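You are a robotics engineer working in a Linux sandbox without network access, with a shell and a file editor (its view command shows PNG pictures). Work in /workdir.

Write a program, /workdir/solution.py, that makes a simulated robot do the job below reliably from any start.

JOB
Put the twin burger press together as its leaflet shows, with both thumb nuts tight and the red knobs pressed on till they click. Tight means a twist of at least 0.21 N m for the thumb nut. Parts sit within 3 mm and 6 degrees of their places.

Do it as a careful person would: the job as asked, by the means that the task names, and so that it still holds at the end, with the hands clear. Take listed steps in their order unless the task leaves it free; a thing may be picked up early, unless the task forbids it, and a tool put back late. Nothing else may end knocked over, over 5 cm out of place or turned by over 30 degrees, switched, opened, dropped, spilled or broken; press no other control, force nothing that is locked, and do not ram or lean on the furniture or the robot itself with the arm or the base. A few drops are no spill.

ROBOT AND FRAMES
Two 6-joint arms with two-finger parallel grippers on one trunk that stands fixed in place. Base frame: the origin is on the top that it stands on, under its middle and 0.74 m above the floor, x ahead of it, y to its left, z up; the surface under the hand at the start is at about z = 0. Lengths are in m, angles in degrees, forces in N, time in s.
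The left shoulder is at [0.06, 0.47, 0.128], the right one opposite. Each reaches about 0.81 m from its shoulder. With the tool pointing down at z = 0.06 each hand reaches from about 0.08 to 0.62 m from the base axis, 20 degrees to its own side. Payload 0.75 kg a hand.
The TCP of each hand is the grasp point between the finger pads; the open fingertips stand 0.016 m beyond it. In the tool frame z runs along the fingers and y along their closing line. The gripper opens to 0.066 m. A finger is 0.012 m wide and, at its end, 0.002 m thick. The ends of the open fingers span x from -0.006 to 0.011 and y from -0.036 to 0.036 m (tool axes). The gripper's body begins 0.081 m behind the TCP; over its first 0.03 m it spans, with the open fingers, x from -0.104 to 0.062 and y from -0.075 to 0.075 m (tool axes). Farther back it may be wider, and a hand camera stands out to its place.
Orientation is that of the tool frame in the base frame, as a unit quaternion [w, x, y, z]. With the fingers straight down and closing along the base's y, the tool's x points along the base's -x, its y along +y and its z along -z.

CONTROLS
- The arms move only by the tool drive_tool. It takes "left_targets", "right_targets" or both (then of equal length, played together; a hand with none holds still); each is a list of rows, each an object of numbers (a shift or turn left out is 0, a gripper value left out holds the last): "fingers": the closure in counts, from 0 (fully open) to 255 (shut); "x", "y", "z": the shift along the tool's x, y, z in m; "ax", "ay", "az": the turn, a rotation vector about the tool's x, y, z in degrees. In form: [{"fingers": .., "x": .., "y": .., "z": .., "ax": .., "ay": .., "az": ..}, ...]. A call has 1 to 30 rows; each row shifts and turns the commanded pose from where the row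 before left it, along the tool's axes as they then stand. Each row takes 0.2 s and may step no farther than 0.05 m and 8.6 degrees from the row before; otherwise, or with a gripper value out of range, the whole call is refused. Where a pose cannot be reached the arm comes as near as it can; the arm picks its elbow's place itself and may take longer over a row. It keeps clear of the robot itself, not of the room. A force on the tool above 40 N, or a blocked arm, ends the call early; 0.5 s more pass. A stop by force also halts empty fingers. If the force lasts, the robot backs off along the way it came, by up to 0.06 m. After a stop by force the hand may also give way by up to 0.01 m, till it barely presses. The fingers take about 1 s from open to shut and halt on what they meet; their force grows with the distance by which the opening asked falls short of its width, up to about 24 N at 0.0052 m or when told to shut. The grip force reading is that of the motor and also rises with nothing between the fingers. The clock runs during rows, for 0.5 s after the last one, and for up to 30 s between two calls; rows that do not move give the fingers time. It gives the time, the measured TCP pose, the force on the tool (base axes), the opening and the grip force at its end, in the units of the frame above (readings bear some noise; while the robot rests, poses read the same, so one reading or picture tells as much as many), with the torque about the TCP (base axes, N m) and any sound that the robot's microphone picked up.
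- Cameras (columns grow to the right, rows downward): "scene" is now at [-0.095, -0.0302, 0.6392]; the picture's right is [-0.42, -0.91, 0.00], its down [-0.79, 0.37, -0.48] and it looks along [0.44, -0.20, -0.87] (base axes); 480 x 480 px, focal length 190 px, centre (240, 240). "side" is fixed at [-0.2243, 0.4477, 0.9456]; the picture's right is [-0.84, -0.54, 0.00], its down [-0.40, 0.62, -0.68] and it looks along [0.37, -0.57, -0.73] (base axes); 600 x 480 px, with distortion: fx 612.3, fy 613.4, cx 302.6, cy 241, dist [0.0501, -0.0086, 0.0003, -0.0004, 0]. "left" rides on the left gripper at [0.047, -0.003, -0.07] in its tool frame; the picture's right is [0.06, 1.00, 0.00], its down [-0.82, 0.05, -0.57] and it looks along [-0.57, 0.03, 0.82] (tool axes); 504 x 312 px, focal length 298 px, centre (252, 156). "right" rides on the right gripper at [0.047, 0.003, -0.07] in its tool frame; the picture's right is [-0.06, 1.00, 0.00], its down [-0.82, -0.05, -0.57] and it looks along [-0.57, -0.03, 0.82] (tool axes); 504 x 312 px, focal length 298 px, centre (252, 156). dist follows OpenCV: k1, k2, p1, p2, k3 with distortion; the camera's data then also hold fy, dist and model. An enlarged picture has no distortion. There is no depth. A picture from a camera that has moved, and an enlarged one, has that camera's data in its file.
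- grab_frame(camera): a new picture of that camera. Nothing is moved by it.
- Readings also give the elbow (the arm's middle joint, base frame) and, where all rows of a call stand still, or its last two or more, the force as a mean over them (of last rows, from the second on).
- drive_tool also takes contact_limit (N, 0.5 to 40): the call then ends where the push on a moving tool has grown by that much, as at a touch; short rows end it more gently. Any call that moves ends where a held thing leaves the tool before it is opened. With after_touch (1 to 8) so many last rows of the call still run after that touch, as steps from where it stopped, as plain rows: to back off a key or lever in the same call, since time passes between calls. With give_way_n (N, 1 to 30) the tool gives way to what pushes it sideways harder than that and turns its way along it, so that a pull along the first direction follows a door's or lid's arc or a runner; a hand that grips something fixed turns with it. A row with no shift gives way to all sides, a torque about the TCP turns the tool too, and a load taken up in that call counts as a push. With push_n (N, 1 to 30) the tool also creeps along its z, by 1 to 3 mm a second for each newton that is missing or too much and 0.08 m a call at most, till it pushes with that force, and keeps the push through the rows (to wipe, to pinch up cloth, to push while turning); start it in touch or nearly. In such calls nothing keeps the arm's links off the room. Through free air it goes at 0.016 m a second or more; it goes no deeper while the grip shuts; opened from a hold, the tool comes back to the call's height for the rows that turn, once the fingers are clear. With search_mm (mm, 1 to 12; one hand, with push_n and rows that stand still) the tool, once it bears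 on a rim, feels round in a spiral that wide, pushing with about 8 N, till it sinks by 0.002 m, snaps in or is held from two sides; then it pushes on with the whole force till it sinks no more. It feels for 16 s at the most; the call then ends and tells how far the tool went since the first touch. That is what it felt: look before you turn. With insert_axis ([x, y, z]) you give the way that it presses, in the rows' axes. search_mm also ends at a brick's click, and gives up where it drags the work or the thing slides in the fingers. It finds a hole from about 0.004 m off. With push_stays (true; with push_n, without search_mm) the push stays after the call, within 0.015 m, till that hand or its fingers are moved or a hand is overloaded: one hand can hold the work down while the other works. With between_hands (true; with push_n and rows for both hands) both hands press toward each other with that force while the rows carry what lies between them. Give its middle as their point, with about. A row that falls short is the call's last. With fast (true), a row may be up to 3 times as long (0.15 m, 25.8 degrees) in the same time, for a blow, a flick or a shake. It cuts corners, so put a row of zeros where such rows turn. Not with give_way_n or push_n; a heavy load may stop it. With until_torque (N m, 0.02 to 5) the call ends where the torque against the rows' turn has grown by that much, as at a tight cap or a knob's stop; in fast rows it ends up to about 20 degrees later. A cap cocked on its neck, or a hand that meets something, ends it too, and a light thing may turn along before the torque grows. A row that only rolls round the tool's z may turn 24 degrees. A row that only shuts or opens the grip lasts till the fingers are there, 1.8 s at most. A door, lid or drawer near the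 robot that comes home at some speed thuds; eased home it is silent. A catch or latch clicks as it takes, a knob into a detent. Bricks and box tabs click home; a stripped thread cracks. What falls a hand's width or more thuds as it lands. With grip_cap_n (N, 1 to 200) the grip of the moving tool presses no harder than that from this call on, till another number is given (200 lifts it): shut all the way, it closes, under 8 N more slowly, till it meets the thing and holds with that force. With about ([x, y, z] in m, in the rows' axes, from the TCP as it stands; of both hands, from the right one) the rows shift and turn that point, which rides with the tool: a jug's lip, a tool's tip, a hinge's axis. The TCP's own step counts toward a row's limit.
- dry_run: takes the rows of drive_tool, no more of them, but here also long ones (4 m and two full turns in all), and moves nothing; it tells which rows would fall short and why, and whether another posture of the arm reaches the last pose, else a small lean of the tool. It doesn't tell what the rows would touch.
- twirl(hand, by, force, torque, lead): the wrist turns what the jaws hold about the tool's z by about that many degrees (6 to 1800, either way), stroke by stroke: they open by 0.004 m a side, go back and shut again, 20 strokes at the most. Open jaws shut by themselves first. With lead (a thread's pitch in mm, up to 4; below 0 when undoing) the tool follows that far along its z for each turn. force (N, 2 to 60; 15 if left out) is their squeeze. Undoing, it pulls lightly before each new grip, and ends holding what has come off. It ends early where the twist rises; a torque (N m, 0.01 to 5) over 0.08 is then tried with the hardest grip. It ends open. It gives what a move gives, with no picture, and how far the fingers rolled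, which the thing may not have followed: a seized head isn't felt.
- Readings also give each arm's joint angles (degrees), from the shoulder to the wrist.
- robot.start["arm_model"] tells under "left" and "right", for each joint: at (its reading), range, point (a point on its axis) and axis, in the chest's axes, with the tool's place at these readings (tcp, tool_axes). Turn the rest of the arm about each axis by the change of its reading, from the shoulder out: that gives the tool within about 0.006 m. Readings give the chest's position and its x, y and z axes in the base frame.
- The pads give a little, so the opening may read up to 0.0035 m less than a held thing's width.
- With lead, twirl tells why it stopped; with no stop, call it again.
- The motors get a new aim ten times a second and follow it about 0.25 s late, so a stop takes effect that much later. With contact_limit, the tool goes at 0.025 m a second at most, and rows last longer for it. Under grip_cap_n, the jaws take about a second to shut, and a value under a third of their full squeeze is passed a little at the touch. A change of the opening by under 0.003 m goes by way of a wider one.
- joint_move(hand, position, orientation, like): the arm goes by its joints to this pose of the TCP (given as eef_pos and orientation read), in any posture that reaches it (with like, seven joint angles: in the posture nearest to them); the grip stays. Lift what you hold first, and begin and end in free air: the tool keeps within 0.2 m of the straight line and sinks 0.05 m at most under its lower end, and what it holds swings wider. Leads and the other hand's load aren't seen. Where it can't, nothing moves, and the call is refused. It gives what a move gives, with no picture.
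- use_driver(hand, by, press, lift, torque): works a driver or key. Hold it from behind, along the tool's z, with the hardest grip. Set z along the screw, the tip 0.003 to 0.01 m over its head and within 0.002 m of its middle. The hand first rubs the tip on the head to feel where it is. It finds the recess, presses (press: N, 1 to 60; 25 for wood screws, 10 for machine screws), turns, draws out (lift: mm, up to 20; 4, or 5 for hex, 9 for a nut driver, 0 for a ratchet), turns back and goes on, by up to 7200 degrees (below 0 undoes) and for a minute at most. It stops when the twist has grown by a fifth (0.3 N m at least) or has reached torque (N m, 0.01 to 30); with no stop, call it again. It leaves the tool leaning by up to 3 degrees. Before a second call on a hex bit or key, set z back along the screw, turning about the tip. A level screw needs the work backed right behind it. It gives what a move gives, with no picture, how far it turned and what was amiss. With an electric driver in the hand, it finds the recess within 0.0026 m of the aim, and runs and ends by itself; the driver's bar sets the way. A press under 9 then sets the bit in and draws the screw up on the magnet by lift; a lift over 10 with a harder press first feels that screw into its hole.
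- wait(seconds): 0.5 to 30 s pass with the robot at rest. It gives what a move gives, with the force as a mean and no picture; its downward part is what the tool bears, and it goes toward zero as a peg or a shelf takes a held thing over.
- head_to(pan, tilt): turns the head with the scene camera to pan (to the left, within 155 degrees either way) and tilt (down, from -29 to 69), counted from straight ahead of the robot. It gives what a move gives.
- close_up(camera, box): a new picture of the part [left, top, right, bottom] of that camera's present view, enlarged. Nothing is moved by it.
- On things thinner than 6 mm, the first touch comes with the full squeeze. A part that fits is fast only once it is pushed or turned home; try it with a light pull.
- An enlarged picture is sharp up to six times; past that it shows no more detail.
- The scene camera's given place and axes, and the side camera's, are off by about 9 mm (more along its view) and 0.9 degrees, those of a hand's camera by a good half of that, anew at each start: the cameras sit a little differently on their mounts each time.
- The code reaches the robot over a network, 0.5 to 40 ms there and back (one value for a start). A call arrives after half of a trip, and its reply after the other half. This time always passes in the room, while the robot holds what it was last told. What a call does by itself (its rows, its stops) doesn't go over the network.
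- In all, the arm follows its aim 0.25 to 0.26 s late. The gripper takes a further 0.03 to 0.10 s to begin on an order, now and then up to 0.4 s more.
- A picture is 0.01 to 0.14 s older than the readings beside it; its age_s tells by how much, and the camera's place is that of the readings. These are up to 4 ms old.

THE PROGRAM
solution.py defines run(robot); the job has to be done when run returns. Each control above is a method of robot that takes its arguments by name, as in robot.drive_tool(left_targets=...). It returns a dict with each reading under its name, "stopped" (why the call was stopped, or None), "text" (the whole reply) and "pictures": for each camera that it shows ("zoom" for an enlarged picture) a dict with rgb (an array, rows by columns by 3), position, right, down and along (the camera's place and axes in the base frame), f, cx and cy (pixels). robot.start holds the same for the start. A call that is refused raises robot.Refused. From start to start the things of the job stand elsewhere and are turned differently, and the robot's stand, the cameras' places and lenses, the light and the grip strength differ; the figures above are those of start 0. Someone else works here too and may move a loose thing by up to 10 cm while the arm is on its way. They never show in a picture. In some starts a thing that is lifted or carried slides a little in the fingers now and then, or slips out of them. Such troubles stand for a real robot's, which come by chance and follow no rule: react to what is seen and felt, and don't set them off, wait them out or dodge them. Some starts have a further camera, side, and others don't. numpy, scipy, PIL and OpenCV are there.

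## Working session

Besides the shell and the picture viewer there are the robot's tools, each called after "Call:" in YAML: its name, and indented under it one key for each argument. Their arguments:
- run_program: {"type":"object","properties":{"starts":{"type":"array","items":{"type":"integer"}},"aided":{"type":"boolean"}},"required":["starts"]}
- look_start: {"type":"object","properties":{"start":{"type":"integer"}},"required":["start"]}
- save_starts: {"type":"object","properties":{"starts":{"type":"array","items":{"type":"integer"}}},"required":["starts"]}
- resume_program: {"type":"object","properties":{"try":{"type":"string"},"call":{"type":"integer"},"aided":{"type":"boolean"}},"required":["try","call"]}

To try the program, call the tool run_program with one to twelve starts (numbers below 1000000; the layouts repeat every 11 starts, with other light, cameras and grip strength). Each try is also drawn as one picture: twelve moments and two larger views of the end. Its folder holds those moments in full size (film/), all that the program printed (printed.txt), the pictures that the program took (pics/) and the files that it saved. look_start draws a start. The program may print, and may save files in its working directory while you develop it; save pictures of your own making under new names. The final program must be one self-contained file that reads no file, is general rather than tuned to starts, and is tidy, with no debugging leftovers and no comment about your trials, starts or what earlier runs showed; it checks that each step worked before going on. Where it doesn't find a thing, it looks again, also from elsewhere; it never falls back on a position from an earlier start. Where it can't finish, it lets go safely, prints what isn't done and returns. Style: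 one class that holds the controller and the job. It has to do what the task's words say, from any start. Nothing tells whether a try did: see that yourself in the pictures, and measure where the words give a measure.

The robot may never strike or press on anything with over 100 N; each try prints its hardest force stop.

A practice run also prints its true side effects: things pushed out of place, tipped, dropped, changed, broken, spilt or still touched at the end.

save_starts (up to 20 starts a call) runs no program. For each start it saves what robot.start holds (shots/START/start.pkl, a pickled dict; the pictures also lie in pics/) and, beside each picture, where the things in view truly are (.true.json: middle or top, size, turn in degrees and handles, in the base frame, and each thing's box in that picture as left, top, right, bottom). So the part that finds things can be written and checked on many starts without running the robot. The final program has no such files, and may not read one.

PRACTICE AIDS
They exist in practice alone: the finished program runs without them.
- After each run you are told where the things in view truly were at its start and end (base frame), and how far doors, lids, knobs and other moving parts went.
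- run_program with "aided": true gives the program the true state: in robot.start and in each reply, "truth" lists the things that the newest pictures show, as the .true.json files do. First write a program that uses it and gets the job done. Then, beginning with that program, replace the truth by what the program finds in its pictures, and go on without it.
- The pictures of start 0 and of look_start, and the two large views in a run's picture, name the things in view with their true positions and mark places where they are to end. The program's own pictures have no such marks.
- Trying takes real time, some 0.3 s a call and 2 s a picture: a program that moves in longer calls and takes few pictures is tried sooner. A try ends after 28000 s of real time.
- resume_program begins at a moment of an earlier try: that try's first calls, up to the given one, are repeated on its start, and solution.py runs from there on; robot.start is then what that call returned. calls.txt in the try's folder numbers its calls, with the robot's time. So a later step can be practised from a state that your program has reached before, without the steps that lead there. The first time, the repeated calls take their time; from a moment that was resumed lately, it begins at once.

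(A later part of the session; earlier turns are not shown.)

```bash
cd /workdir; cat src/c_find.py src/d_move.py
```

```text
    # ---- finding things on the table ----

    def table_view(self, pictures):
        """Pictures from one viewpoint laid onto the map, and how much each cell shows of each colour."""
        colours, covered = np.ones(GRID.shape, np.float32), np.zeros(GRID.shape[:2], bool)
        for picture in sorted(pictures, key=lambda picture: picture.focal):
            camera = self.camera(picture)[0]
            pixels = self.project(picture, camera, GRID)
            inside = sample(self.open_view(picture), pixels) == 2
            colours[inside] = sample(cv2.GaussianBlur(picture.rgb, (0, 0), 0.8), pixels)[inside]
            covered |= inside
        r, g, b = np.log(colours + 6).transpose(2, 0, 1)
        tones = np.stack([r - g, g - b, g])
        wooden = covered & (abs(tones[0] - 0.3) < 0.2) & (tones[1] > 0.25) & (g > 4)
        warmth, yellow, light = tones - (np.median(tones[:, wooden], 1)[:, None, None] if wooden.any() else 0)
        hue, grey = warmth - 0.55 * yellow, -1.27 * warmth - 2.34 * yellow

        def ramp(values, low, high):
            return (np.clip((values - low) / (high - low), 0, 1) * covered).astype(np.float32)

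        plain = ramp(abs(hue), 0.3, 0.15)
        return SimpleNamespace(
            eye=camera[:3, 3], covered=covered, light=light, red=ramp(hue, 0.3, 0.6), green=ramp(-hue, 0.08, 0.18),
            pale=plain * ramp(grey, 0.2, 0.65) * ramp(light, -0.6, -0.4), dark=plain * ramp(light, -0.45, -0.65),
            wood=plain * ramp(abs(grey), 0.65, 0.4) * ramp(light, -1.1, -0.8))

    @staticmethod
    def sightings(view, kind):
        """Poses at which the view shows a face of this kind with table around it, the likeliest first."""
        colour, height, size = FACES[kind]
        growth = view.eye[2] / (view.eye[2] - height * MM)
        span = np.arange(-(half := int((np.max(size) + 20) * MM * growth / CELL)), half + 1) * CELL / growth / MM
        x, y = np.meshgrid(span, span, indexing="ij")
        best, yaws, table = np.zeros((3, *view.covered.shape), np.float32)
        for yaw in np.arange(0, np.pi, 4 * DEG) if np.ndim(size) else [0]:
            if np.ndim(size):
                along, across = x * np.cos(yaw) + y * np.sin(yaw), y * np.cos(yaw) - x * np.sin(yaw)
                gap = np.maximum(abs(along) - size[0], abs(across) - size[1])
            else:
                gap = abs(np.hypot(x, y) - size) - 3 if kind == "ring" else np.hypot(x, y) - size
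            face, margin = ((cells / cells.sum()).astype(np.float32) for cells in (gap < -1.2, abs(gap - 7) < 4))
            score = cv2.filter2D(getattr(view, colour), -1, face - margin, borderType=cv2.BORDER_CONSTANT)
            better = score > best
            best[better], yaws[better] = score[better], yaw
            table[better] = cv2.filter2D(view.wood, -1, margin)[better]
        peaks = (best == cv2.dilate(best, np.ones((21, 21)))) & (table > 0.3) & WORK_AREA
        peaks &= best > (0.25 if kind in ("ring", "base") else 0.42)
        peaks &= cv2.blur(np.float32(view.covered), (int(1.2 * half),) * 2) > 0.9
        if kind in ("disc", "plunger"):
            detail = cv2.blur(abs(cv2.Laplacian(cv2.GaussianBlur(view.light, (0, 0), 1), -1)), (20, 20))
            peaks &= (detail > 0.006) == (kind == "plunger")
        peaks = sorted(map(tuple, np.argwhere(peaks)), key=lambda peak: -best[peak])[:6]
        return [pose((view.eye + (GRID[peak] - view.eye) / growth) * [1, 1, 0], yaws[peak] * EZ) for peak in peaks]

    def missing(self):
        return [thing for thing in [self.base] + self.parts if thing.pose is None]

    def find(self, pictures):
        """Seeks the missing things anywhere on the table in these pictures; True if none is left."""
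        view, sightings = self.table_view(pictures), {}
        for thing in self.missing():
            if thing.kind not in sightings:
                sightings[thing.kind] = self.sightings(view, thing.kind)
            while thing.pose is None and sightings[thing.kind]:
                frame = sightings[thing.kind].pop(0)
                if thing.last_seen is not None and frame[:3, 0] @ thing.last_seen[:3, 0] < 0:
                    frame = frame @ pose(turn=np.pi * EZ)
                cell = tuple(((frame[:3, 3] - GRID[0, 0]) / CELL)[:2].astype(int))
                foreign = thing.last_seen is not None and self.clutter is not None and self.clutter[cell]
                if self.distance_to_things(frame[:3, 3] + 5 * MM * EZ) > 10 * MM and not foreign:
                    self.put(thing, None, frame, LYING)
                    if not self.fit(pictures, thing, 8 * MM, CERTAIN[thing.kind]):
                        thing.pose = None
        return not self.missing()

    def unexplained(self, pictures, part):
        """How much each cell of the map shows a blot of a part's colour and size that no known thing explains."""
        view, colour = self.table_view(pictures), FACES[part.kind][0]
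        shade = getattr(view, colour)
        for thing in self.known():
            if thing is not part and (colour == FACES[thing.kind][0] or (colour == "pale" and thing is self.base)):
                shade[self.covered_by(thing, view.eye, 4 * MM)] = 0
        size = part.shape.tubes[0, 1] / CELL
        return view.eye, cv2.GaussianBlur(shade, (0, 0), 0.45 * size) - cv2.GaussianBlur(shade, (0, 0), 1.4 * size)

    def blots(self, pictures, part):
        """The spots at which a part may have come to rest, the likeliest first."""
        eye, score = self.unexplained(pictures, part)
        peaks = (score == cv2.dilate(score, np.ones((25, 25)))) & (score > 0.2) & WORK_AREA
        spots = []
        for cell in GRID[peaks][np.argsort(-score[peaks])]:
            ray = cell + np.arange(0.11, 0.01, -0.002)[:, None] * (eye - cell) / eye[2]
            borne = self.distance_to_things(ray - 0.014 * EZ) < 0.003
            spots.append(ray[borne.argmax() if borne.any() else -1])
        return [spot for spot in spots if self.distance_to_room(spot[None])[0] > 0.005]

    @staticmethod
    def behind(image, eye, points):
        """What an image on the map shows in the cells that these points hide from the eye."""
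        shadows = eye + (points - eye) * eye[2] / (eye[2] - points[..., 2:])
        cells = np.moveaxis((shadows - GRID[0, 0])[..., :2], -1, 0) / CELL
        return ndimage.map_coordinates(image, cells, order=0, mode="nearest")

    def covered_by(self, thing, eye, margin):
        """The cells of the map that a thing hides from this eye."""
        frame = self.where(thing)
        cells = np.linalg.norm(GRID - frame[:3, 3], axis=-1) < 0.25
        cells[cells] = self.blocked(thing.shape, apply(inverse(frame), GRID[cells]), apply(inverse(frame), eye), margin)
        return cells

    def table_unchanged(self):
        """Forgets the things in whose place the head now sees bare table; True if there is none.

        The rings mirror the table and are left to the hand camera.
        """
        view = self.table_view(self.head_pictures(1, 1))
        gone = [thing for thing in self.known() if thing.carrier is None and thing.kind != "ring"
                and (view.wood - getattr(view, FACES[thing.kind][0]))[self.covered_by(thing, view.eye, 0)].mean() > 0.6]
        for thing in gone:
            self.forget(thing)
        return not gone

    def zoom(self, camera, picture, pixels, margin):
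        """An enlarged picture round these pixels, with a margin given in pixels."""
        middle, half = (pixels.max(0) + pixels.min(0)) / 2, np.ptp(pixels, axis=0) / 2 + margin
        half = picture.size / 2 * np.clip((2 * half / picture.size).max(), 0.25, 1)
        middle = np.clip(middle, half, picture.size - half)
        reply = self.call("close_up", camera=camera, box=np.r_[middle - half, middle + half].tolist())
        return self.develop(reply["pictures"]["zoom"], camera == "right")

    def head_pictures(self, rows=2, columns=3):
        """The work area seen from the head, in enlarged tiles."""
        xs, ys = np.linspace(-0.05, 0.6, rows + 1), np.linspace(-0.66, 0.22, columns + 1)
        tiles = [list(itertools.product(xs[i:i + 2], ys[j:j + 2], [0])) for i, j in np.ndindex(rows, columns)]
        overview = self.first_survey[0]
        return [self.zoom("scene", overview, self.project(overview, self.camera(overview)[0], tile), 3) for tile in tiles]

    def hand_pictures(self, *things):
        """A picture from the hand, and enlarged ones of those of the things that are small in it."""
        moved = abs(self.posture() - self.seen_from)
        self.covariance[JOINTS, JOINTS] += np.diag((0.004 * moved + 0.002 * moved[:3].max() + 0.03 * DEG) ** 2)
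        self.seen_from = self.posture()
        pictures = [self.develop(self.call("grab_frame", camera="right")["pictures"]["right"], True)]
        for thing in things:
            pixels = self.outline(pictures[0], thing, self.open_view(pictures[0])).pixels
            if len(pixels) and (np.ptp(pixels, axis=0) < 0.6 * pictures[0].size).all():
                pictures.append(self.zoom("right", pictures[0], pixels, 20))
        return pictures

    def map_room(self, margin=0.):
        """From the survey: the wall beside the table, and the distance to whatever else stands on it."""
        view = self.table_view(self.first_survey)
        x, y, rows = GRID[..., 0], GRID[..., 1], abs(MAP_X - 0.4) < 0.22
        steps = ndimage.gaussian_filter(view.wood, (8, 2), order=(0, 1)) * (abs(SHOULDER[1] - y - 0.15) < 0.1)
        slope, table_edge = stats.theilslopes(MAP_Y[steps[rows].argmax(1)], MAP_X[rows], method="joint")[:2]
        self.wall = pose((table_edge - 0.015 + margin) * EY, slope * EZ)
        if self.clutter is None:
            self.clutter = view.covered & (view.wood < 0.3) & (x > 0.08) & (self.distance_to_wall(GRID) > 0.035)
            self.clutter &= np.hypot(x - SHOULDER[0], y - SHOULDER[1]) > 0.17
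        for thing in self.known():
            if thing.carrier is None:
                self.clutter &= ~self.covered_by(thing, view.eye, 10 * MM)
        clutter = ndimage.binary_opening(self.clutter, iterations=3)
        clutter = ndimage.binary_fill_holes(np.pad(clutter, ((0, 1), (0, 0)), constant_values=True))[:-1]
        patches, _ = ndimage.label(clutter)
        leaflets = clutter & (np.bincount(patches.ravel())[patches] * CELL ** 2 > 0.008) & (x > 0.42)
        ceiling = np.where(leaflets, 0.012 + 2.1 * CELL * np.cumsum(leaflets, 0), 1)[::4, ::4]
        floor, filled, layers = GRID[::4, ::4], clutter[::4, ::4], []
        for height in np.arange(0, 0.36, VOXEL):
            filled = filled & self.behind(clutter, view.eye, floor + height * EZ)
            layers.append(filled & (height < np.minimum(ceiling, 0.275)))
        self.room = (ndimage.distance_transform_edt(~np.dstack(layers)) - 0.5) * VOXEL

    # ---- keeping clear ----

    def distance_to_things(self, points, ignore=()):
        nearest = np.ones(np.shape(points)[:-1])
        for thing in self.known():
            if thing.carrier == "hand" or any(thing is other for other in ignore):
                continue
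            x, y, z = np.moveaxis(apply(inverse(self.where(thing)), points), -1, 0)
            gaps = [(np.hypot(x - middle, y) - radius, abs(z - (low + high) / 2) - (high - low) / 2)
                    for middle, radius, _, low, high in thing.shape.tubes]
            if thing.shape.slab is not None:
                half_x, half_y, height = thing.shape.slab
                gaps.append((np.maximum(abs(x) - half_x, abs(y) - half_y), abs(z - height / 2) - height / 2))
            for side, up in gaps:
                nearest = np.minimum(nearest, np.hypot(np.maximum(side, 0), np.maximum(up, 0))
                                     + np.minimum(np.maximum(side, up), 0))
        return nearest

    def distance_to_wall(self, points):
        return apply(inverse(self.wall), points)[..., 1]

    def distance_to_room(self, points):
        nearest = self.distance_to_wall(points)
        if self.room is not None:
            cells = np.moveaxis((points - GRID[0, 0]) / VOXEL, -1, 0)
            nearest = np.minimum(nearest, ndimage.map_coordinates(self.room, cells, order=1, mode="nearest"))
        for x, y, radius, height in COLUMNS:
            side = np.hypot(points[..., 0] - x, points[..., 1] - y) - radius
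            nearest = np.minimum(nearest, np.maximum(side, points[..., 2] - height))
        return nearest

    @staticmethod
    def envelope(opening, load):
        """Balls that enclose the hand and its load, and the room that is comfortable for each."""
        balls = [(FINGER_BALLS * MM + [0, opening / 2, 0, 0]) * [1, side, 1, 1] for side in (1, -1)] + [HAND_BALLS * MM]
        comfort = [0.008 if z > -5 else 0.014 for z in FINGER_BALLS[:, 2]] * 2 + [0.022] * len(HAND_BALLS)
        if load is not None:
            balls.append(np.pad(apply(load.pose, load.shape.hull), ((0, 0), (0, 1))))
            comfort += [0.02] * len(load.shape.hull)
        return np.vstack(balls), comfort

    def clearance(self, postures, opening, ignore=(), load=None):
        """The room that the arm has in each of a stack of postures, as a share of what is comfortable."""
        frames, (balls, comfort) = chain(postures), self.envelope(opening, load)
        points = apply(frames[6], balls[:, :3])
        gaps = np.minimum(self.distance_to_things(points, ignore), self.distance_to_room(points)) - balls[:, 3]
        floor = np.where(balls[:, 3] > 0.005, points[..., 2] - balls[:, 3], 1)
        back = (self.distance_to_wall(apply(frames[1], ELBOW_BALLS[:, :3])) - ELBOW_BALLS[:, 3]).min(-1)
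        bounds = np.minimum(postures - LIMITS[0], LIMITS[1] - postures).min(-1) / (3 * DEG)
        return np.minimum.reduce([(np.minimum(gaps, floor) / comfort).min(-1), back / 0.012, bounds])

    def choose(self, tools, costs, opening, retreat, ignore=(), load=None):
        """The cheapest of these tool poses that the arm has room for, also when backed off by the retreats.

        A pose that the robot refuses makes those like it dearer.
        """
        tools = np.array(tools)
        ways = np.repeat(tools[:, None], 4, 1)
        ways[..., :3, 3] += np.linspace(0, 1, 4)[:, None] * np.reshape(retreat, (-1, 1, 3))
        room = self.clearance(solve_arm(ways), opening, ignore, load).min(1)
        costs = np.where(room > -0.15, costs + 12 * (1 - room.clip(None, 1)) ** 2, np.inf)
        marks = tools[:, :3] @ np.array([[0, 0, -0.2, 1], [0.025, 0, -0.1, 1]]).T
        for _ in range(min(30, np.isfinite(costs).sum())):
            index = costs.argmin()
            if self.reachable(ways[index, [3, 0]]):
                return tools[index]
            costs += 2 * np.exp(-((marks - marks[index]) ** 2).sum((1, 2)) / 0.04 ** 2)
            costs[index] = np.inf
        return None

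    def reachable(self, tools):
        """Whether the robot's own guard lets the arm into these poses, and a little beyond the last."""
        beyond = [pose(0.006 * side - 0.003 * EZ) @ tools[-1] for side in (EX, EY, -EX, -EY)]
        here, postures = self.posture(), solve_arm(np.array([*tools, *beyond])) - self.errors[JOINTS]
        way = chain(np.vstack([np.linspace(here, postures[0], 5)[1:], postures[1:]]))[-1]
        return "fall short" not in self.call("dry_run", right_targets=self.rows(self.aim, way))["text"]

    # ---- moving ----

    @staticmethod
    def rows(start, tools):
        steps = inverse(np.concatenate([[start], tools[:-1]])) @ tools
        return [dict(zip(("x", "y", "z", "ax", "ay", "az"), np.r_[step[:3, 3], turn_of(step) / DEG].tolist()))
                for step in steps]

    def drive(self, rows, **options):
        """Plays rows on the right arm; a call that is cut short is a setback."""
        reply = self.call("drive_tool", right_targets=rows, **options)
        if reply["stopped"] or "out of reach" in reply["text"] or options:
            self.restart_aim()
        if reply["stopped"]:
            raise RuntimeError(f"the arm stopped: {reply['stopped']}")

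    def restart_aim(self):
        self.aim, self.sense, self.lag = self.tool_reading(), np.zeros(6), np.zeros(6)

    def follow(self, postures):
        """Leads the joints through these true postures, each ahead by its friction."""
        postures, aims = np.array(postures) - self.errors[JOINTS], [self.aim]
        for step, posture in zip(np.diff(postures, axis=0, prepend=[self.posture()]), postures):
            self.sense = np.where(abs(step) > 0.02 * DEG, np.sign(step), self.sense)
            aim = chain(posture + self.lag + FRICTION * self.sense)[-1]
            change = inverse(aims[-1]) @ aim
            count = max(np.linalg.norm(change[:3, 3]) / 0.048, np.linalg.norm(turn_of(change)) / (8.4 * DEG))
            aims.extend(blend(aims[-1], aim, int(count) + 1))
        rows, self.aim = self.rows(self.aim, np.array(aims[1:])) + [STILL] * 2, aims[-1]
        for first in range(0, len(rows), 30):
            self.drive(rows[first:first + 30])
        self.lag = np.clip(solve_arm(self.aim) - self.posture() - FRICTION * self.sense, -3 * DEG, 3 * DEG)
        if abs(self.posture() - postures[-1]).max() > 7 * DEG:
            self.restart_aim()
            raise RuntimeError("the arm did not get where it was sent")

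    def relax(self):
        """Stops leading the joints, so that the tool stays where it is even when it is shaken."""
        self.sense = np.zeros(6)
        self.follow([self.posture() + self.errors[JOINTS]])

    def slide(self, tool, step=0.008):
        """Moves the tool straight to a pose, easing in and out."""
        here = self.where("hand")
        change = inverse(here) @ tool
        count = int(max(np.linalg.norm(change[:3, 3]) / step, np.linalg.norm(turn_of(change)) / (4 * DEG))) + 1
        self.follow(solve_arm(blend(here, tool, 2 * count)[[*range(0, 2 * count, 2), -1]]))

    def lift_to(self, tool):
        """Slides to a pose, and again if the tool stays well below it."""
        for _ in range(3):
            self.slide(tool)
            if (tool - self.where("hand"))[2, 3] < 5 * MM:
                break

    def rise(self, height):
        self.lift_to(pose(height * EZ) @ self.where("hand"))

    def back_off(self, height=0.):
        """Lifts the fingertips to this height, and on till the hand and its load are clear of all things."""
        hand, (balls, _) = self.where("hand"), self.envelope(self.opening(), self.held())
        lifts = np.arange(0.01, 0.15, 0.005)
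        points = apply(hand, balls[:, :3]) + lifts[:, None, None] * EZ
        close = (self.distance_to_things(points) - balls[:, 3]).min(1) < 0.02
        self.rise(max(lifts[close].max(initial=lifts[0]), height - apply(hand, PINCH)[2]))

    def pressing(self):
        return self.reading.get("right_mean force", self.reading["right_contact_force"])[2] > TOUCH

    def creep(self, tool, step, up=EZ):
        """Lowers the tool to a pose in short steps, aiming afresh at each, till it is there or bears on something.

        Returns the way that is left.
        """
        gap = (self.where("hand") - tool)[:3, 3] @ up
        for _ in range(int(gap / step) + 5):
            if gap < 0.7 * MM:
                break
            stride = min(gap, step)
            self.slide(pose((gap - stride) * up) @ tool, 0.0025)
            before, gap = gap, (self.where("hand") - tool)[:3, 3] @ up
            if self.pressing() and before - gap < 0.5 * stride:
                break
        return gap

    def travel(self, tool):
        """Moves to a pose by the shortest way that clears everything, with whatever the hand holds."""
        ends = np.array([self.where("hand"), tool])
        outward = unit((ends[:, :3, 3] - SHOULDER) * [1, 1, 0])
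        ways = []
        for rise, *shifts in itertools.product((0, 0.03, 0.06, 0.1, 0.15), (0, 0.08, -0.08), (0, 0.08, -0.08)):
            vias = ends.copy()
            vias[:, :3, 3] += outward * np.array(shifts)[:, None]
            vias[:, 2, 3] = np.maximum(ends[:, 2, 3], ends[:, 2, 3].mean() + rise if rise else 0)
            ways.append(solve_arm(np.array([ends[0], *vias, ends[1]])))
        ways = np.array(ways)
        legs = np.linspace(ways[:, :-1], ways[:, 1:], 12, axis=2)
        room = self.clearance(legs, self.opening(), load=self.held()).clip(None, 1.5)
        lengths = np.linalg.norm(np.diff(chain(legs)[-1][..., :3, 3], axis=2), axis=-1).sum(2)
        lengths += 0.05 * abs(np.diff(ways[..., 5]))
        crowding = np.maximum(1.5 - room, 0) ** 2 + 30 * np.maximum(0.4 - room, 0) + 200 * np.maximum(-room, 0)
        way = ways[(lengths * (1 + 6 * crowding.mean(2))).sum(1).argmin()]
        tools = chain(way)[-1]
        spans = np.maximum(np.linalg.norm(np.diff(tools[:, :3, 3], axis=0), axis=1) / 0.028,
                           abs(np.diff(way, axis=0)).max(1) / (7 * DEG)) + 1e-6
        marks = np.r_[0, np.cumsum(spans)]
        shares = np.linspace(0, 1, int(marks[-1] * 1.3) + 4)[1:]
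        shares = marks[-1] * (shares - 0.1 * np.sin(2 * np.pi * shares))
        self.follow(np.column_stack([np.interp(shares, marks, joint) for joint in way.T]))

    def trim(self, tool, local, tolerance, lever=0.):
        """Brings the tool's point local over where this pose has it, with the joints that have least friction.

        With a lever, the turn about the upright counts as much as it shifts a point that far out.
        """
        light = [0, 4, 5] if lever else [0, 4]
        for _ in range(7):
            here, slopes = self.hand()
            point = apply(here, local)
            miss = np.r_[(apply(tool, local) - point)[:2], lever * turn_of(tool @ inverse(here))[2]]
            if np.linalg.norm(miss) < tolerance:
                break
            shifts = slopes[:3, light] + np.cross(slopes[3:, light].T, point).T
            change = np.zeros(6)
            change[light] = 0.8 * np.linalg.lstsq(np.vstack([shifts[:2], lever * slopes[5, light]]), miss, rcond=1e-2)[0]
            change[abs(change) < 0.035 * DEG] = 0
            self.follow([self.posture() + self.errors[JOINTS] + change])

    def roll(self, angle, **options):
        """Turns the wrist alone; gives the twist that then holds against it, or None if that stopped it."""
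        count = int(abs(angle) / (23 * DEG)) + 1
        self.aim, self.sense[5] = self.aim @ pose(turn=angle * EZ), np.sign(angle)
        rows = [{"az": angle / DEG / count}] * count + [STILL] * 2
        if self.call("drive_tool", right_targets=rows, **options)["stopped"]:
            return self.restart_aim()
        return -np.sign(angle) * self.tool_reading()[:3, 2] @ self.reading["right_ft_torque"]

    def grip(self, opening):
        self.drive([{"fingers": int(np.clip(255 * (1 - opening / OPEN), 0, 255))}, STILL])

    def opening(self):
        return self.reading["right_grip_width"]
```

```bash
cd /workdir; sed -n 1,320p src/e_job.py
```

```text
    # ---- looking round ----

    def clear_left_arm(self):
        left = self.tool_reading("left")
        if left[1, 3] < 0.4:
            aside = pose([0.3 - left[0, 3], 0.47 - left[1, 3], max(0.26 - left[2, 3], 0)]) @ left
            self.call("drive_tool", left_targets=self.rows(left, blend(left, aside, 24)))

    def park(self):
        self.travel(pointing([0.34, -0.44, 0.27], 0))

    def viewpoint(self, spot, distance, turn=0., lean=0.):
        """A clear pose, near this turn and lean, from which the hand camera sees the spot between the fingers."""
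        options = list(itertools.product(np.arange(-180, 180, 20) * DEG, np.arange(-30, 31, 10) * DEG, (0, 0.05)))
        yaw = heading(spot - SHOULDER) + turn
        tools = [pointing(spot, yaw + round_by, tip, [0.025 - 0.3 * (distance + more), 0, distance + more])
                 for round_by, tip, more in options]
        costs = np.array([abs(round_by) + 3 * abs(tip - lean) + 10 * more for round_by, tip, more in options])
        return self.choose(tools, costs, OPEN, [0, 0, -0.01], load=self.held())

    def look_at(self, spot, distance, turn=0., lean=0.):
        """Takes the hand camera to a viewpoint; False if there is none."""
        tool = self.viewpoint(spot, distance, turn, lean)
        if tool is not None:
            self.travel(tool)
        return tool is not None

    def views(self):
        """Pictures of the table: from the head, then from the hand as it passes over it."""
        yield self.head_pictures()
        hints = [thing.last_seen[:3, 3] * [1, 1, 0] for thing in self.missing() if thing.last_seen is not None]
        spots = [np.array([x, y, 0]) for y in (-0.52, -0.28, -0.04) for x in (0.2, 0.42)] + [np.array([0.06, -0.24, 0])]
        for turn, spot in itertools.product((0, np.pi / 2), hints + spots):
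            if self.look_at(spot, 0.24, turn):
                yield self.hand_pictures()

    def examine(self, part, spot):
        """Looks at a spot from several sides and fits a round part to what lies there, whichever way up."""
        middle = part.shape.tubes[0, 3:].mean() * EZ
        frames = np.array([pose(spot, yaw * EZ) @ pose(turn=tilt * EY) @ pose(-middle) for yaw, tilt in ATTITUDES
                           if tilt < 100 * DEG or part.kind not in ("ring", "disc")])
        scores, looks = np.zeros(len(frames)), 0
        for turn in np.array([0, 110, -110]) * DEG:
            if self.look_at(spot, 0.11, turn):
                picture = self.hand_pictures()[0]
                around = spot + 1.2 * HANDLING[part.kind].height * MM * np.array([EX, EY, -EX, -EY])
                picture = self.zoom("right", picture, self.project(picture, self.camera(picture)[0], around), 45)
                shares, frames = self.try_poses([picture], part, frames, ASKEW if looks else FALLEN)
                best = np.argsort(-scores - shares)[:24]
                scores, frames, looks = (scores + shares)[best], frames[best], looks + 1
        if looks and scores[0] > 0.62 * looks:
            self.lay(part, frames[0])

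    def lay(self, part, frame):
        """Believes a loose part to lie at this pose, or flat on the table if that is nearly the same."""
        if frame[2, 2] > np.cos(12 * DEG) and frame[2, 3] < 8 * MM:
            self.put(part, None, pose(frame[:3, 3] * [1, 1, 0], heading(frame[:3, 0]) * EZ), LYING)
        else:
            self.put(part, None, frame, SLID)

    def search(self):
        """Finds whatever is missing or has been moved. What was lost may have fallen over, or onto the press."""
        self.park()
        self.table_unchanged()
        views, examined = self.views(), []
        while self.missing() and (pictures := next(views, None)):
            lost = [part for part in self.parts
                    if part.pose is None and part.last_seen is not None and part.kind != "bridge"]
            self.find(pictures)
            for part in lost:
                if part.pose is not None and part.kind in ("nut", "knob"):
                    self.examine(part, self.where(part)[:3, 3] + 0.012 * EZ)
                for spot in self.blots(pictures, part)[:3] if part.pose is None else []:
                    if part.pose is None and all(np.linalg.norm(spot - other) > 0.012 for other in examined):
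                        examined.append(spot)
                        self.examine(part, spot)
        self.map_room()
        if self.base.pose is None:
            raise RuntimeError("the base is nowhere to be seen")

    def survey(self):
        """Gets both arms out of the head's view and finds the parts."""
        self.clear_left_arm()
        self.park()
        self.call("head_to", pan=-30, tilt=54)
        self.first_survey = [self.develop(self.call("grab_frame", camera="scene")["pictures"]["scene"], False)]
        self.first_survey += self.head_pictures()
        self.find(self.first_survey)
        self.map_room(0.025)

    def calibrate(self):
        """Learns the errors of the arm and the hand camera from the fingers and from views of the base."""
        pictures = []
        for opening in 0.024, OPEN:
            self.grip(opening)
            pictures.append(self.zoom("right", self.hand_pictures()[0], np.array([[120, 40], [385, 195]]), 0))
        if not self.fit(pictures, self.fingers, 0.02, 0.45):
            raise RuntimeError("the hand camera does not show the fingers")
        spot, pictures = self.where(self.base)[:3, 3] + 0.03 * EZ, []
        for turn, lean in (-140, 0), (-70, 15), (0, -15), (0, 20), (70, -10), (140, 0):
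            if self.look_at(spot, 0.19, turn * DEG, lean * DEG):
                pictures += self.hand_pictures()
                pictures.append(self.zoom("right", pictures[-1], np.array([[115, 0], [390, 170]]), 0))
        doubt = self.covariance.copy()
        if not self.fit(pictures[::2], self.base, 0.05, 0.6):
            self.forget(self.base)
            raise RuntimeError("the hand camera does not show the base")
        self.covariance += 0.05 * doubt
        self.fit(pictures, self.base, 0.011)
        self.clutter = None
        self.map_room()

    # ---- taking a part and putting it down ----

    @staticmethod
    def gape(part, spare=18):
        return min(OPEN, (HANDLING[part.kind].width + spare) * MM)

    @staticmethod
    def slant(held):
        """The lean that the hand has when a part that it holds in this pose is upright."""
        return np.arctan2(-held[..., 0, 2], -held[..., 2, 2])

    @staticmethod
    def leans_too_far(part, lean, slack):
        low, high = HANDLING[part.kind].leans
        return (lean / DEG < low - slack) | (lean / DEG > high + slack)

    def overhang(self, part, tool):
        """How far a part reaches back between the fingers of a tool in this pose, from their tips."""
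        x, _, z = apply(inverse(tool) @ self.where(part), part.shape.hull).T
        return TIP - z[abs(x) < 0.04].min(initial=TIP)

    def grasp_for(self, part):
        """The best pose in which to take a part: across its axis, and as nearly from its top as may be."""
        frame = self.where(part)
        radial = heading(frame[:3, 3] - SHOULDER)
        yaws = radial + np.arange(-170, 171, 10) * DEG
        if part.kind == "bridge" or abs(frame[2, 2]) < 0.97:
            yaws = heading(frame[:3, 0 if part.kind == "bridge" else 2]) + np.array([0, np.pi])
        options = np.array(list(itertools.product(yaws, np.arange(-48, 49, 6) * DEG)))
        for grip in (HANDLING[part.kind].grip, *HIGH_GRIPS * (part.kind == "plunger")):
            middle = np.maximum(apply(frame, (grip + 5) * MM * EZ), [-1, -1, 0.0075])
            tools = np.array([pointing(middle + 0.003 * abs(np.sin(lean)) * EZ, yaw, lean, PINCH - 0.005 * EZ)
                              for yaw, lean in options])
            slants = self.slant(inverse(tools) @ frame)
            costs = 0.15 * abs(wrap(options[:, 0] - radial)) + 3 * abs(slants) + 2 * self.leans_too_far(part, slants, 1)
            retreats = [-tool[:3, 2] * (self.overhang(part, tool) + 0.055) for tool in tools]
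            tool = self.choose(tools, costs, self.gape(part), retreats, [part])
            if tool is not None:
                return tool
        raise RuntimeError(f"there is no way to take the {part.kind}")

    def sight(self, part, tool, *doubts):
        """Looks at a part and returns the tool pose, shifted by as much as the part has."""
        before, pinch = self.where(part), apply(tool, PINCH)
        standing = before[2, 2] > 0.999 and before[2, 3] < 3 * MM
        if not self.follow_up(self.hand_pictures(part), part, *doubts, *([LYING] if standing else [SLID, ASKEW])):
            self.forget(part)
            raise RuntimeError(f"the {part.kind} is not where it was")
        change = self.where(part) @ inverse(before)
        return (change if part.kind == "bridge" else pose(apply(change, pinch) - pinch)) @ tool

    def reach_for(self, part):
        """Brings the open fingers round a part, looking at it on the way."""
        self.grip(OPEN)
        for _ in range(3):
            planned = self.grasp_for(part)
            self.travel(planned @ pose(-(self.overhang(part, planned) + 0.055) * EZ))
            tool = self.sight(part, planned)
            if not self.table_unchanged():
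                raise RuntimeError("something has been moved")
            if np.linalg.norm((tool - planned)[:3, 3]) < 0.009:
                break
        overhang = self.overhang(part, tool)
        above = pose(-(overhang + 0.01) * EZ)
        self.slide(tool @ above)
        tool = self.sight(part, tool, NUDGED)
        self.grip(self.gape(part))
        self.creep(tool @ above @ pose(0.005 * EZ), 0.006, -tool[:3, 2])
        self.trim(tool @ above, TIP * EZ, 1 * MM, 0.03 * (part.kind == "bridge"))
        if self.creep(tool, np.clip(overhang / 3, 0.005, 0.01), -tool[:3, 2]) > 2.5 * MM:
            raise RuntimeError(f"the fingers met something at the {part.kind}")

    def close_on(self, part):
        frame, width = self.where(part), HANDLING[part.kind].width
        self.grip(0)
        if not (PIN_WIDTH if part.kind == "plunger" else width) - 4.2 < self.opening() / MM < width + 1.8:
            self.forget(part)
            raise RuntimeError(f"the fingers missed the {part.kind}")
        self.put(part, "hand", frame, (2, 1, 2, 2))
        part.pose[1, 3] = 0

    def draw_out(self, part):
        """Draws the held part away from the arm's foot, under whose rim it would catch when lifted."""
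        outline = apply(self.where(part), part.shape.hull)
        overlap = FOOT - np.linalg.norm((outline - SHOULDER)[:, :2], axis=1).min()
        if overlap > 0:
            outward = heading(outline.mean(0) - SHOULDER)
            ways = [apply(pose(turn=(outward + turn) * EZ), overlap / np.cos(turn) * EX) + 0.005 * EZ
                    for turn in np.array([0, 25, -25, 50, -50]) * DEG]
            way = max(ways, key=lambda way: min(self.distance_to_things(outline + way).min(), 0.01))
            self.slide(pose(way) @ self.where("hand"), 0.004)

    def take(self, part):
        self.reach_for(part)
        self.close_on(part)
        self.draw_out(part)
        self.lift_to(self.where("hand") @ pose(-0.03 * EZ))
        self.watch(part)

    def watch(self, part, *others):
        """Measures how the hand holds a part, even if it has slid or swung; gives pictures that show the others too."""
        pictures = self.hand_pictures(part, *others)
        if self.opening() < 3 * MM:
            raise RuntimeError(f"the {part.kind} has slipped out")
        if not self.follow_up(pictures, part, STEADY, SLID, ASKEW):
            pivot = self.where("hand") @ pose(PINCH)
            frames = [pose(-drop * EZ) @ pivot @ pose(turn=swing * DEG * EY) @ inverse(pivot) @ self.where(part)
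                      for drop in (0, 0.01, 0.02, 0.03, 0.04) for swing in range(-60, 61, 20)]
            shares, frames = self.try_poses(pictures, part, frames, ASKEW)
            if shares.max() < 0.65:
                raise RuntimeError(f"the {part.kind} has shifted in the fingers")
            self.put(part, "hand", frames[shares.argmax()], SLID)
            self.follow_up(pictures, part, STEADY)
        return pictures

    def held_badly(self, part):
        """Whether the part sits in the fingers so that they cannot bring it to its place."""
        grip, tips = HANDLING[part.kind].grip, apply(inverse(part.pose), PINCH)[2] / MM
        misplaced = {"ring": tips < 0.6 * grip, "disc": tips < 0.6 * grip, "plunger": tips > ROD_END - 5}
        return misplaced.get(part.kind) or self.leans_too_far(part, self.slant(part.pose), 4)

    def tool_for(self, part, frame):
        """The tool pose that puts the held part at this pose, turned about its axis as little as may be."""
        spin = heading((inverse(frame) @ self.where(part))[:3, 0])
        if part.kind == "bridge":
            spin = np.pi * np.round(spin / np.pi)
        return frame @ pose(turn=spin * EZ) @ inverse(part.pose)

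    def release_for(self, part, frame, rise):
        """The best tool pose in which to set the held part at this pose, coming down from rise above it."""
        spins = np.array([0, np.pi]) if part.kind == "bridge" else np.arange(0, 360, 10) * DEG
        tools = np.array([frame @ pose(turn=spin * EZ) @ inverse(part.pose) for spin in spins])
        inward = unit((self.where(self.base)[:3, 3] - frame[:3, 3]) * [1, 1, 0]) * (part.kind != "bridge")
        costs = 0.2 * abs(solve_arm(tools)[:, 5]) + 0.6 * tools[:, :3, 0] @ inward
        return self.choose(tools, costs, self.gape(part, 12), rise * EZ)

    def let_go(self, part, carrier):
        frame = self.where(part)
        self.relax()
        self.grip(self.gape(part, HANDLING[part.kind].slack))
        self.put(part, carrier, frame, (1, 1, 1, 1))

    def free_spots(self):
        """The most open places on the table near the hand."""
        spots = np.array([SHOULDER * [1, 1, 0] + radius * np.array([np.cos(angle), np.sin(angle), 0]) + 0.01 * EZ
                          for radius in np.arange(0.26, 0.5, 0.025) for angle in np.arange(-10, 96, 5) * DEG])
        free = np.minimum(self.distance_to_things(spots), self.distance_to_room(spots))
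        costs = 2 * np.linalg.norm(spots - self.where("hand")[:3, 3], axis=1) - 30 * free.clip(None, 0.08)
        return [(spots[index], costs[index]) for index in np.argsort(costs)[:16]]

    @staticmethod
    def grounded(part, tool):
        """The tool pose, shifted up or down till the held part or the fingertips are on the table."""
        tips = apply(tool, FINGER[1:3] * MM) - MM * EZ
        return pose(-np.vstack([apply(tool @ part.pose, part.shape.hull), tips])[:, 2].min() * EZ) @ tool

    def set_aside(self, part):
        """Sets the held part down on a free spot, as nearly upright as the hand can bring it."""
        slant = self.slant(part.pose)
        leans = {np.clip(slant, -most, most) for most in np.arange(24, 61, 6) * DEG}
        options = list(itertools.product(self.free_spots(), np.arange(0, 360, 30) * DEG, leans))
        tools = np.array([self.grounded(part, pointing(spot, yaw, lean, PINCH)) for (spot, _), yaw, lean in options])
        costs = np.array([cost + 6 * abs(slant - lean) for (_, cost), _, lean in options])
        turns = abs(solve_arm(tools) - self.posture())[:, 5]
        tool = self.choose(tools, costs + 0.1 * turns, self.gape(part, 12), 0.04 * EZ, load=part)
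        if tool is None:
            raise RuntimeError(f"there is no room to set the {part.kind} down")
        self.travel(pose(0.025 * EZ) @ tool)
        self.follow_up(self.hand_pictures(part), part, SLID, ASKEW)
        self.creep(self.grounded(part, tool), 0.006)
        self.let_go(part, None)
        self.back_off()
        frame = self.where(part)
        self.lay(part, frame)
        if frame[2, 2] < np.cos(12 * DEG):
            self.forget(part)
            self.grip(OPEN)
            self.examine(part, apply(frame, part.shape.tubes[0, 3:].mean() * EZ))

    def take_well(self, part):
        """Takes a part, and sets it down and takes it again till it is held upright and firmly."""
        for _ in range(4):
            if part.pose is None:
                raise RuntimeError(f"the {part.kind} is not where it was set down")
            if part.carrier != "hand":
                self.take(part)
            if not self.held_badly(part):
                return
            self.set_aside(part)
        raise RuntimeError(f"the fingers get no good hold of the {part.kind}")

    # ---- putting the press together ----

    def place_of(self, kind, side, height=None):
        """The pose of a part at its place, or over it with its underside at this height in mm."""
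        handling = HANDLING[kind]
        height = handling.rest if height is None else height
        return self.where(self.base) @ pose(np.array([handling.pitch * side, 0, height]) * MM)

    def miss(self, part, frame):
        """How far the part is beside and above this pose, and how much it is tilted against it."""
        local = inverse(frame) @ self.where(part)
        beside = np.hypot(*local[:2, 3]) + (0.088 * abs(local[1, 0]) if part.kind == "bridge" else 0)
        return beside, local[2, 3], np.arccos(min(abs(local[2, 2]), 1))

    def in_place(self, part, side, height=None):
        """Whether the part is at its place, or on its way there and no higher than this."""
        if part is None or part.pose is None:
```

```bash
cd /workdir; sed -n 321,620p src/e_job.py
```

```text
            return False
        beside, above, tilt = self.miss(part, self.place_of(part.kind, side))
        slack = 0 if height is None else height - HANDLING[part.kind].rest
        return beside < 3 * MM and -3 < above / MM < slack + 2 and tilt < 5.5 * DEG

    def on_pin(self, part, side):
        """Whether a nut or a knob has passed over the end of its stud or pin."""
        beside, above, _ = self.miss(part, self.place_of(part.kind, side, HANDLING[part.kind].gates[0]))
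        return part.kind in ("nut", "knob") and beside < 6 * MM and -16 * MM < above < -MM

    def mate_of(self, part, side):
        return self.fitted.get((HANDLING[part.kind].mate, side))

    def line_up(self, part, side):
        """Measures the held part, the base and the part that takes it."""
        mate = self.mate_of(part, side)
        pictures = self.watch(part, *[mate] * (mate is not None))
        if not self.follow_up(pictures, self.base, NUDGED, LYING) and self.in_view(pictures, self.base):
            self.forget(self.base)
            raise RuntimeError("the base is not where it was")
        if mate is not None:
            self.follow_up(pictures, mate, STEADY, SLID)

    def over_place(self, part, side, height, centred=False):
        """The tool pose that holds the part at this height over the part that takes it, or over its place."""
        frame, mate = self.place_of(part.kind, side, height), self.mate_of(part, side)
        if mate is not None and not centred:
            frame[:2, 3] = apply(self.where(mate), HANDLING[mate.kind].height * MM * EZ)[:2]
        return self.tool_for(part, frame)

    def lower_in(self, part, side, offset):
        """Lowers the held part into its place, aiming finely before each narrow fit; False where it catches."""
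        handling = HANDLING[part.kind]
        for gate in handling.gates:
            if self.where(part)[2, 3] > gate * MM:
                tool = pose(offset) @ self.over_place(part, side, gate + 2)
                self.creep(tool, 0.005)
                self.trim(tool, part.pose[:3, 3], 0.55 * MM, 0.06 * (part.kind == "bridge"))
                tool = pose(offset) @ self.over_place(part, side, max(gate - 4, handling.depth))
                if self.creep(tool, 0.003) > 2 * MM:
                    return False
        self.creep(self.over_place(part, side, handling.depth, part.kind == "plunger"), 0.006)
        return True

    def insert(self, part, side):
        """Carries the held part over its place and puts it in; where it catches, lifts it and aims again."""
        handling = HANDLING[part.kind]
        hover = (max(handling.gates[0] + 35, 115) - handling.depth) * MM
        tool = self.release_for(part, self.place_of(part.kind, side, handling.depth), hover)
        if tool is None:
            raise RuntimeError(f"there is no room to put the {part.kind} in")
        self.travel(pose(hover * EZ) @ tool)
        self.line_up(part, side)
        gate = handling.gates[0]
        for offset in 0.7 * MM * np.array([0 * EX, 0 * EX, EX, EY, -EX, -EY]):
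            if self.held_badly(part):
                raise RuntimeError(f"the {part.kind} has shifted in the fingers")
            self.lift_to(self.over_place(part, side, gate + 10))
            self.line_up(part, side)
            if not self.lower_in(part, side, offset) and part.kind == "knob" and self.press_on(search_mm=4):
                return
            self.line_up(part, side)
            if self.in_place(part, side, handling.depth):
                return
            gate = min((gate for gate in handling.gates if gate + 3 > self.where(part)[2, 3] / MM), default=gate)
        raise RuntimeError(f"the {part.kind} does not go in")

    def measure_press(self, *parts):
        """Measures the base by its own edges and those of its parts; gives pictures that show these parts well."""
        for step, part in self.fitted.items():
            if self.in_place(part, step[1]):
                self.put(part, self.base, self.place_of(*step), SEATED)
        pictures = self.hand_pictures(*parts)
        self.follow_up(pictures, self.base, NUDGED, LYING)
        return pictures

    def check_on_press(self, part, side, *frames):
        """Measures a part that was left on the press, be it at its place or near one of these poses."""
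        self.put(part, self.base, self.place_of(part.kind, side), SEATED)
        pictures = self.measure_press(part)
        return self.follow_up(pictures, part, STEADY, SLID) or self.guess(pictures, part, self.base, frames, SLID, 0.65)

    def reseat(self, ring, side):
        """Sets a ring that rides on the lip of its seat back in, lifting it so little that its filling stays."""
        self.reach_for(ring)
        self.close_on(ring)
        try:
            self.watch(ring)
            self.slide(self.over_place(ring, side, HANDLING["ring"].gates[0] + 2), 0.003)
            self.line_up(ring, side)
            self.lower_in(ring, side, 0 * EX)
        finally:
            self.let_go(ring, self.base)
        self.put(ring, self.base, self.place_of("ring", side), SEATED)
        self.rise(0.1)

    def mend_rings(self):
        """Looks at the rings from the side, and reseats one that has been pushed up out of its seat."""
        rings = {side: self.fitted["ring", side] for side in (1, -1)}
        for _ in range(3):
            frame = self.where(self.base)
            spot = apply(frame, 0.04 * EZ)
            if self.look_at(spot, 0.13, wrap(heading(frame[:3, 1]) - heading(spot - SHOULDER), np.pi)):
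                pictures = self.measure_press(*rings.values())
                for ring in rings.values():
                    self.follow_up(pictures, ring, STEADY, SLID)
            astray = [side for side, ring in rings.items() if not self.in_place(ring, side)]
            if not astray:
                return
            self.reseat(rings[astray[0]], astray[0])

    def stroke_for(self, tool):
        """The widest range of wrist angles through which the hand can turn in this pose."""
        postures = np.tile(solve_arm(tool), (31, 1))
        postures[:, 5] = np.linspace(-150, 150, 31) * DEG
        ranges, count = ndimage.label(self.clearance(postures, OPEN, self.known()) > 0.5)
        if not count:
            raise RuntimeError("there is no room to turn the nut")
        return postures[ranges == np.bincount(ranges)[1:].argmax() + 1, 5][[0, -1]]

    def grip_nut(self, nut, side):
        """Measures a nut on its stud and takes hold of it right over its axis; gives its way left, in turns."""
        handling, pictures = HANDLING["nut"], self.hand_pictures(nut)
        self.follow_up(pictures, self.base, NUDGED, LYING)
        if not self.follow_up(pictures, nut, (0.3, 1, 0.5, 0), SLID) or not self.on_pin(nut, side):
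            raise RuntimeError("the nut is not on its stud")
        height = self.miss(nut, self.place_of("nut", side, 0))[1] / MM
        tool = self.place_of("nut", side, height + handling.grip - 0.5) @ pointing(0, 0, 0, TIP * EZ)
        tool = tool @ pose(turn=heading((inverse(tool) @ self.where("hand"))[:3, 0]) * EZ)
        offset = inverse(tool) @ self.where("hand")
        if offset[2, 3] > 1.5 * MM or np.linalg.norm(turn_of(offset)) > 1.5 * DEG:
            self.lift_to(pose(0.003 * EZ) @ tool)
        self.creep(tool, 0.004)
        self.trim(tool, TIP * EZ, 0.55 * MM)
        self.grip(0)
        if abs(self.opening() / MM - handling.width + 1.2) > 3:
            raise RuntimeError("the fingers missed the nut")
        return (height - handling.rest) / THREAD

    def snug(self, last):
        """Turns the held nut in ever smaller steps till it is tight (True) or the wrist is at its last angle."""
        twists = [0] * 8
        while self.posture()[5] < last:
            twist = self.roll(np.clip((TWIST - max(twists[-2:])) / 0.013, 3, 20) * DEG)
            twists.append(TWIST if twist is None else twist - DRAG)
            if any(np.mean(twists[-count:]) > TIGHT + JITTER / count for count in (1, 2, 4, 8)):
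                return True
        return False

    def tighten(self, nut, side):
        """Runs a nut down its stud stroke by stroke, and tightens it. One that goes stiff early is turned back."""
        first, last = self.stroke_for(self.where("hand"))
        for _ in range(int(14 * 2 * np.pi / (last - first + 0.3))):
            self.roll(first - self.posture()[5])
            free = 2 * np.pi * (self.grip_nut(nut, side) - 1.3)
            if free > 0.5 and self.roll(min(free, last - first), until_torque=TWIST) is None:
                self.roll(first - self.posture()[5])
            tight = free < last - first and self.snug(last)
            self.grip(self.gape(nut, 12))
            if tight:
                return
        raise RuntimeError("the nut does not come tight")

    def press_on(self, force=25, **options):
        """Presses the held knob down unless it has clicked already; tells whether it has clicked then."""
        if not self.clicked:
            self.call("drive_tool", right_targets=[STILL] * (4 if options else 12), push_n=force, **options)
            self.restart_aim()
        return self.clicked

    def fit_part(self, kind, side, part):
        """Does one step with this part, going on from wherever the part is now."""
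        self.clicked = False
        if part.carrier != "hand" and (self.in_place(part, side) or self.on_pin(part, side)):
            self.put(part, self.base, self.where(part), SEATED)
            if kind != "nut" and self.in_place(part, side):
                return
            self.reach_for(part)
            if kind == "knob":
                self.close_on(part)
        else:
            self.take_well(part)
            self.insert(part, side)
        if part.carrier == "hand":
            if kind == "knob" and not self.press_on():
                self.press_on(30)
            self.let_go(part, self.base)
        if kind == "nut":
            self.tighten(part, side)
        frame = self.where(part)
        self.rise(self.overhang(part, self.where("hand")) + 0.03)
        if not self.check_on_press(part, side, frame) or not self.in_place(part, side):
            raise RuntimeError(f"the {kind} does not sit at its place")

    def free_hand(self, height):
        """Gets the hand clear, if it is empty up to this height, and sets down what it holds."""
        self.drive([STILL] * 4)
        if self.held() is not None and self.opening() < 3 * MM:
            self.forget(self.held())
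        if self.held() is None:
            self.grip(self.opening() + 0.012)
            self.back_off(height)
            self.grip(OPEN)
        else:
            self.back_off()
            if self.base.pose is not None:
                self.set_aside(self.held())

    def recover(self, kind, side, part):
        """After a setback: frees the hand, and finds out where everything is."""
        self.free_hand(HANDLING[kind].height * MM + 0.02)
        if part is not None and part.pose is None and self.base.pose is not None:
            self.seek_on_press(part, side)
        self.search()

    def seek_on_press(self, part, side):
        """Looks whether a part that was lost over its place has come to rest there."""
        handling = HANDLING[part.kind]
        place = self.place_of(part.kind, side)
        if part.last_seen is None or np.linalg.norm((part.last_seen - place)[:2, 3]) > 0.04:
            return
        frames = [self.place_of(part.kind, side, height) for height in (handling.rest, handling.depth, *handling.gates)]
        for turn in 0, np.pi / 2:
            if part.pose is None and self.look_at(place[:3, 3] + handling.height * MM * EZ, 0.08, turn):
                self.put(part, self.base, place, ASKEW)
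                pictures = self.hand_pictures(part)
                if not self.guess(pictures, part, self.base, frames, SLID):
                    self.guess(pictures, part, self.base, frames, ASKEW)
        if part.pose is None and part.kind in ("ring", "disc", "plunger"):
            self.examine(part, self.place_of(part.kind, side, handling.gates[0] + 5)[:3, 3])

    def choose_part(self, kind, side):
        """The nearest loose part of this kind."""
        loose = [part for part in self.known() if part.kind == kind and part.carrier is None]
        if not loose:
            raise RuntimeError(f"no {kind} is to be seen")
        return min(loose, key=lambda part: np.linalg.norm((self.where(part) - self.place_of(kind, side))[:3, 3]))

    def do_step(self, kind, side):
        """Fits one part, with several attempts."""
        part = None
        for attempt in range(9):
            try:
                if attempt:
                    self.recover(kind, side, part)
                if (kind, side) in (("plunger", 1), ("bridge", 0)) and attempt < 3 and self.held() is None:
                    self.mend_rings()
                if part is None or part.carrier is None:
                    part = self.choose_part(kind, side)
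                self.fit_part(kind, side, part)
                self.fitted[kind, side] = part
                return
            except (RuntimeError, self.robot.Refused) as setback:
                print(f"Setback with a {kind}: {setback}.")
        raise RuntimeError(f"the {kind} could not be fitted")

    def get_ready(self):
        self.survey()
        for attempt in range(3):
            try:
                if self.base.pose is None:
                    self.search()
                self.calibrate()
                if self.missing():
                    self.search()
                return
            except RuntimeError as setback:
                print(f"Setback: {setback}.")
        raise RuntimeError("the robot could not find its bearings")

    def withdraw(self):
        """Puts down whatever the hand holds and takes the hand away."""
        try:
            self.free_hand(0.05)
            self.park()
        except (RuntimeError, self.robot.Refused) as setback:
            print(f"The hand could not withdraw: {setback}.")

    def assemble(self):
        try:
            self.get_ready()
            for kind, side in STEPS:
                self.do_step(kind, side)
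        except (RuntimeError, self.robot.Refused) as setback:
            print(f"Giving up: {setback}.")
        self.withdraw()
        left = [kind for kind, side in STEPS if (kind, side) not in self.fitted]
        print(f"Not fitted: {', '.join(left)}." if left else "The press is put together.")


def run(robot):
    PressAssembler(robot).assemble()
```

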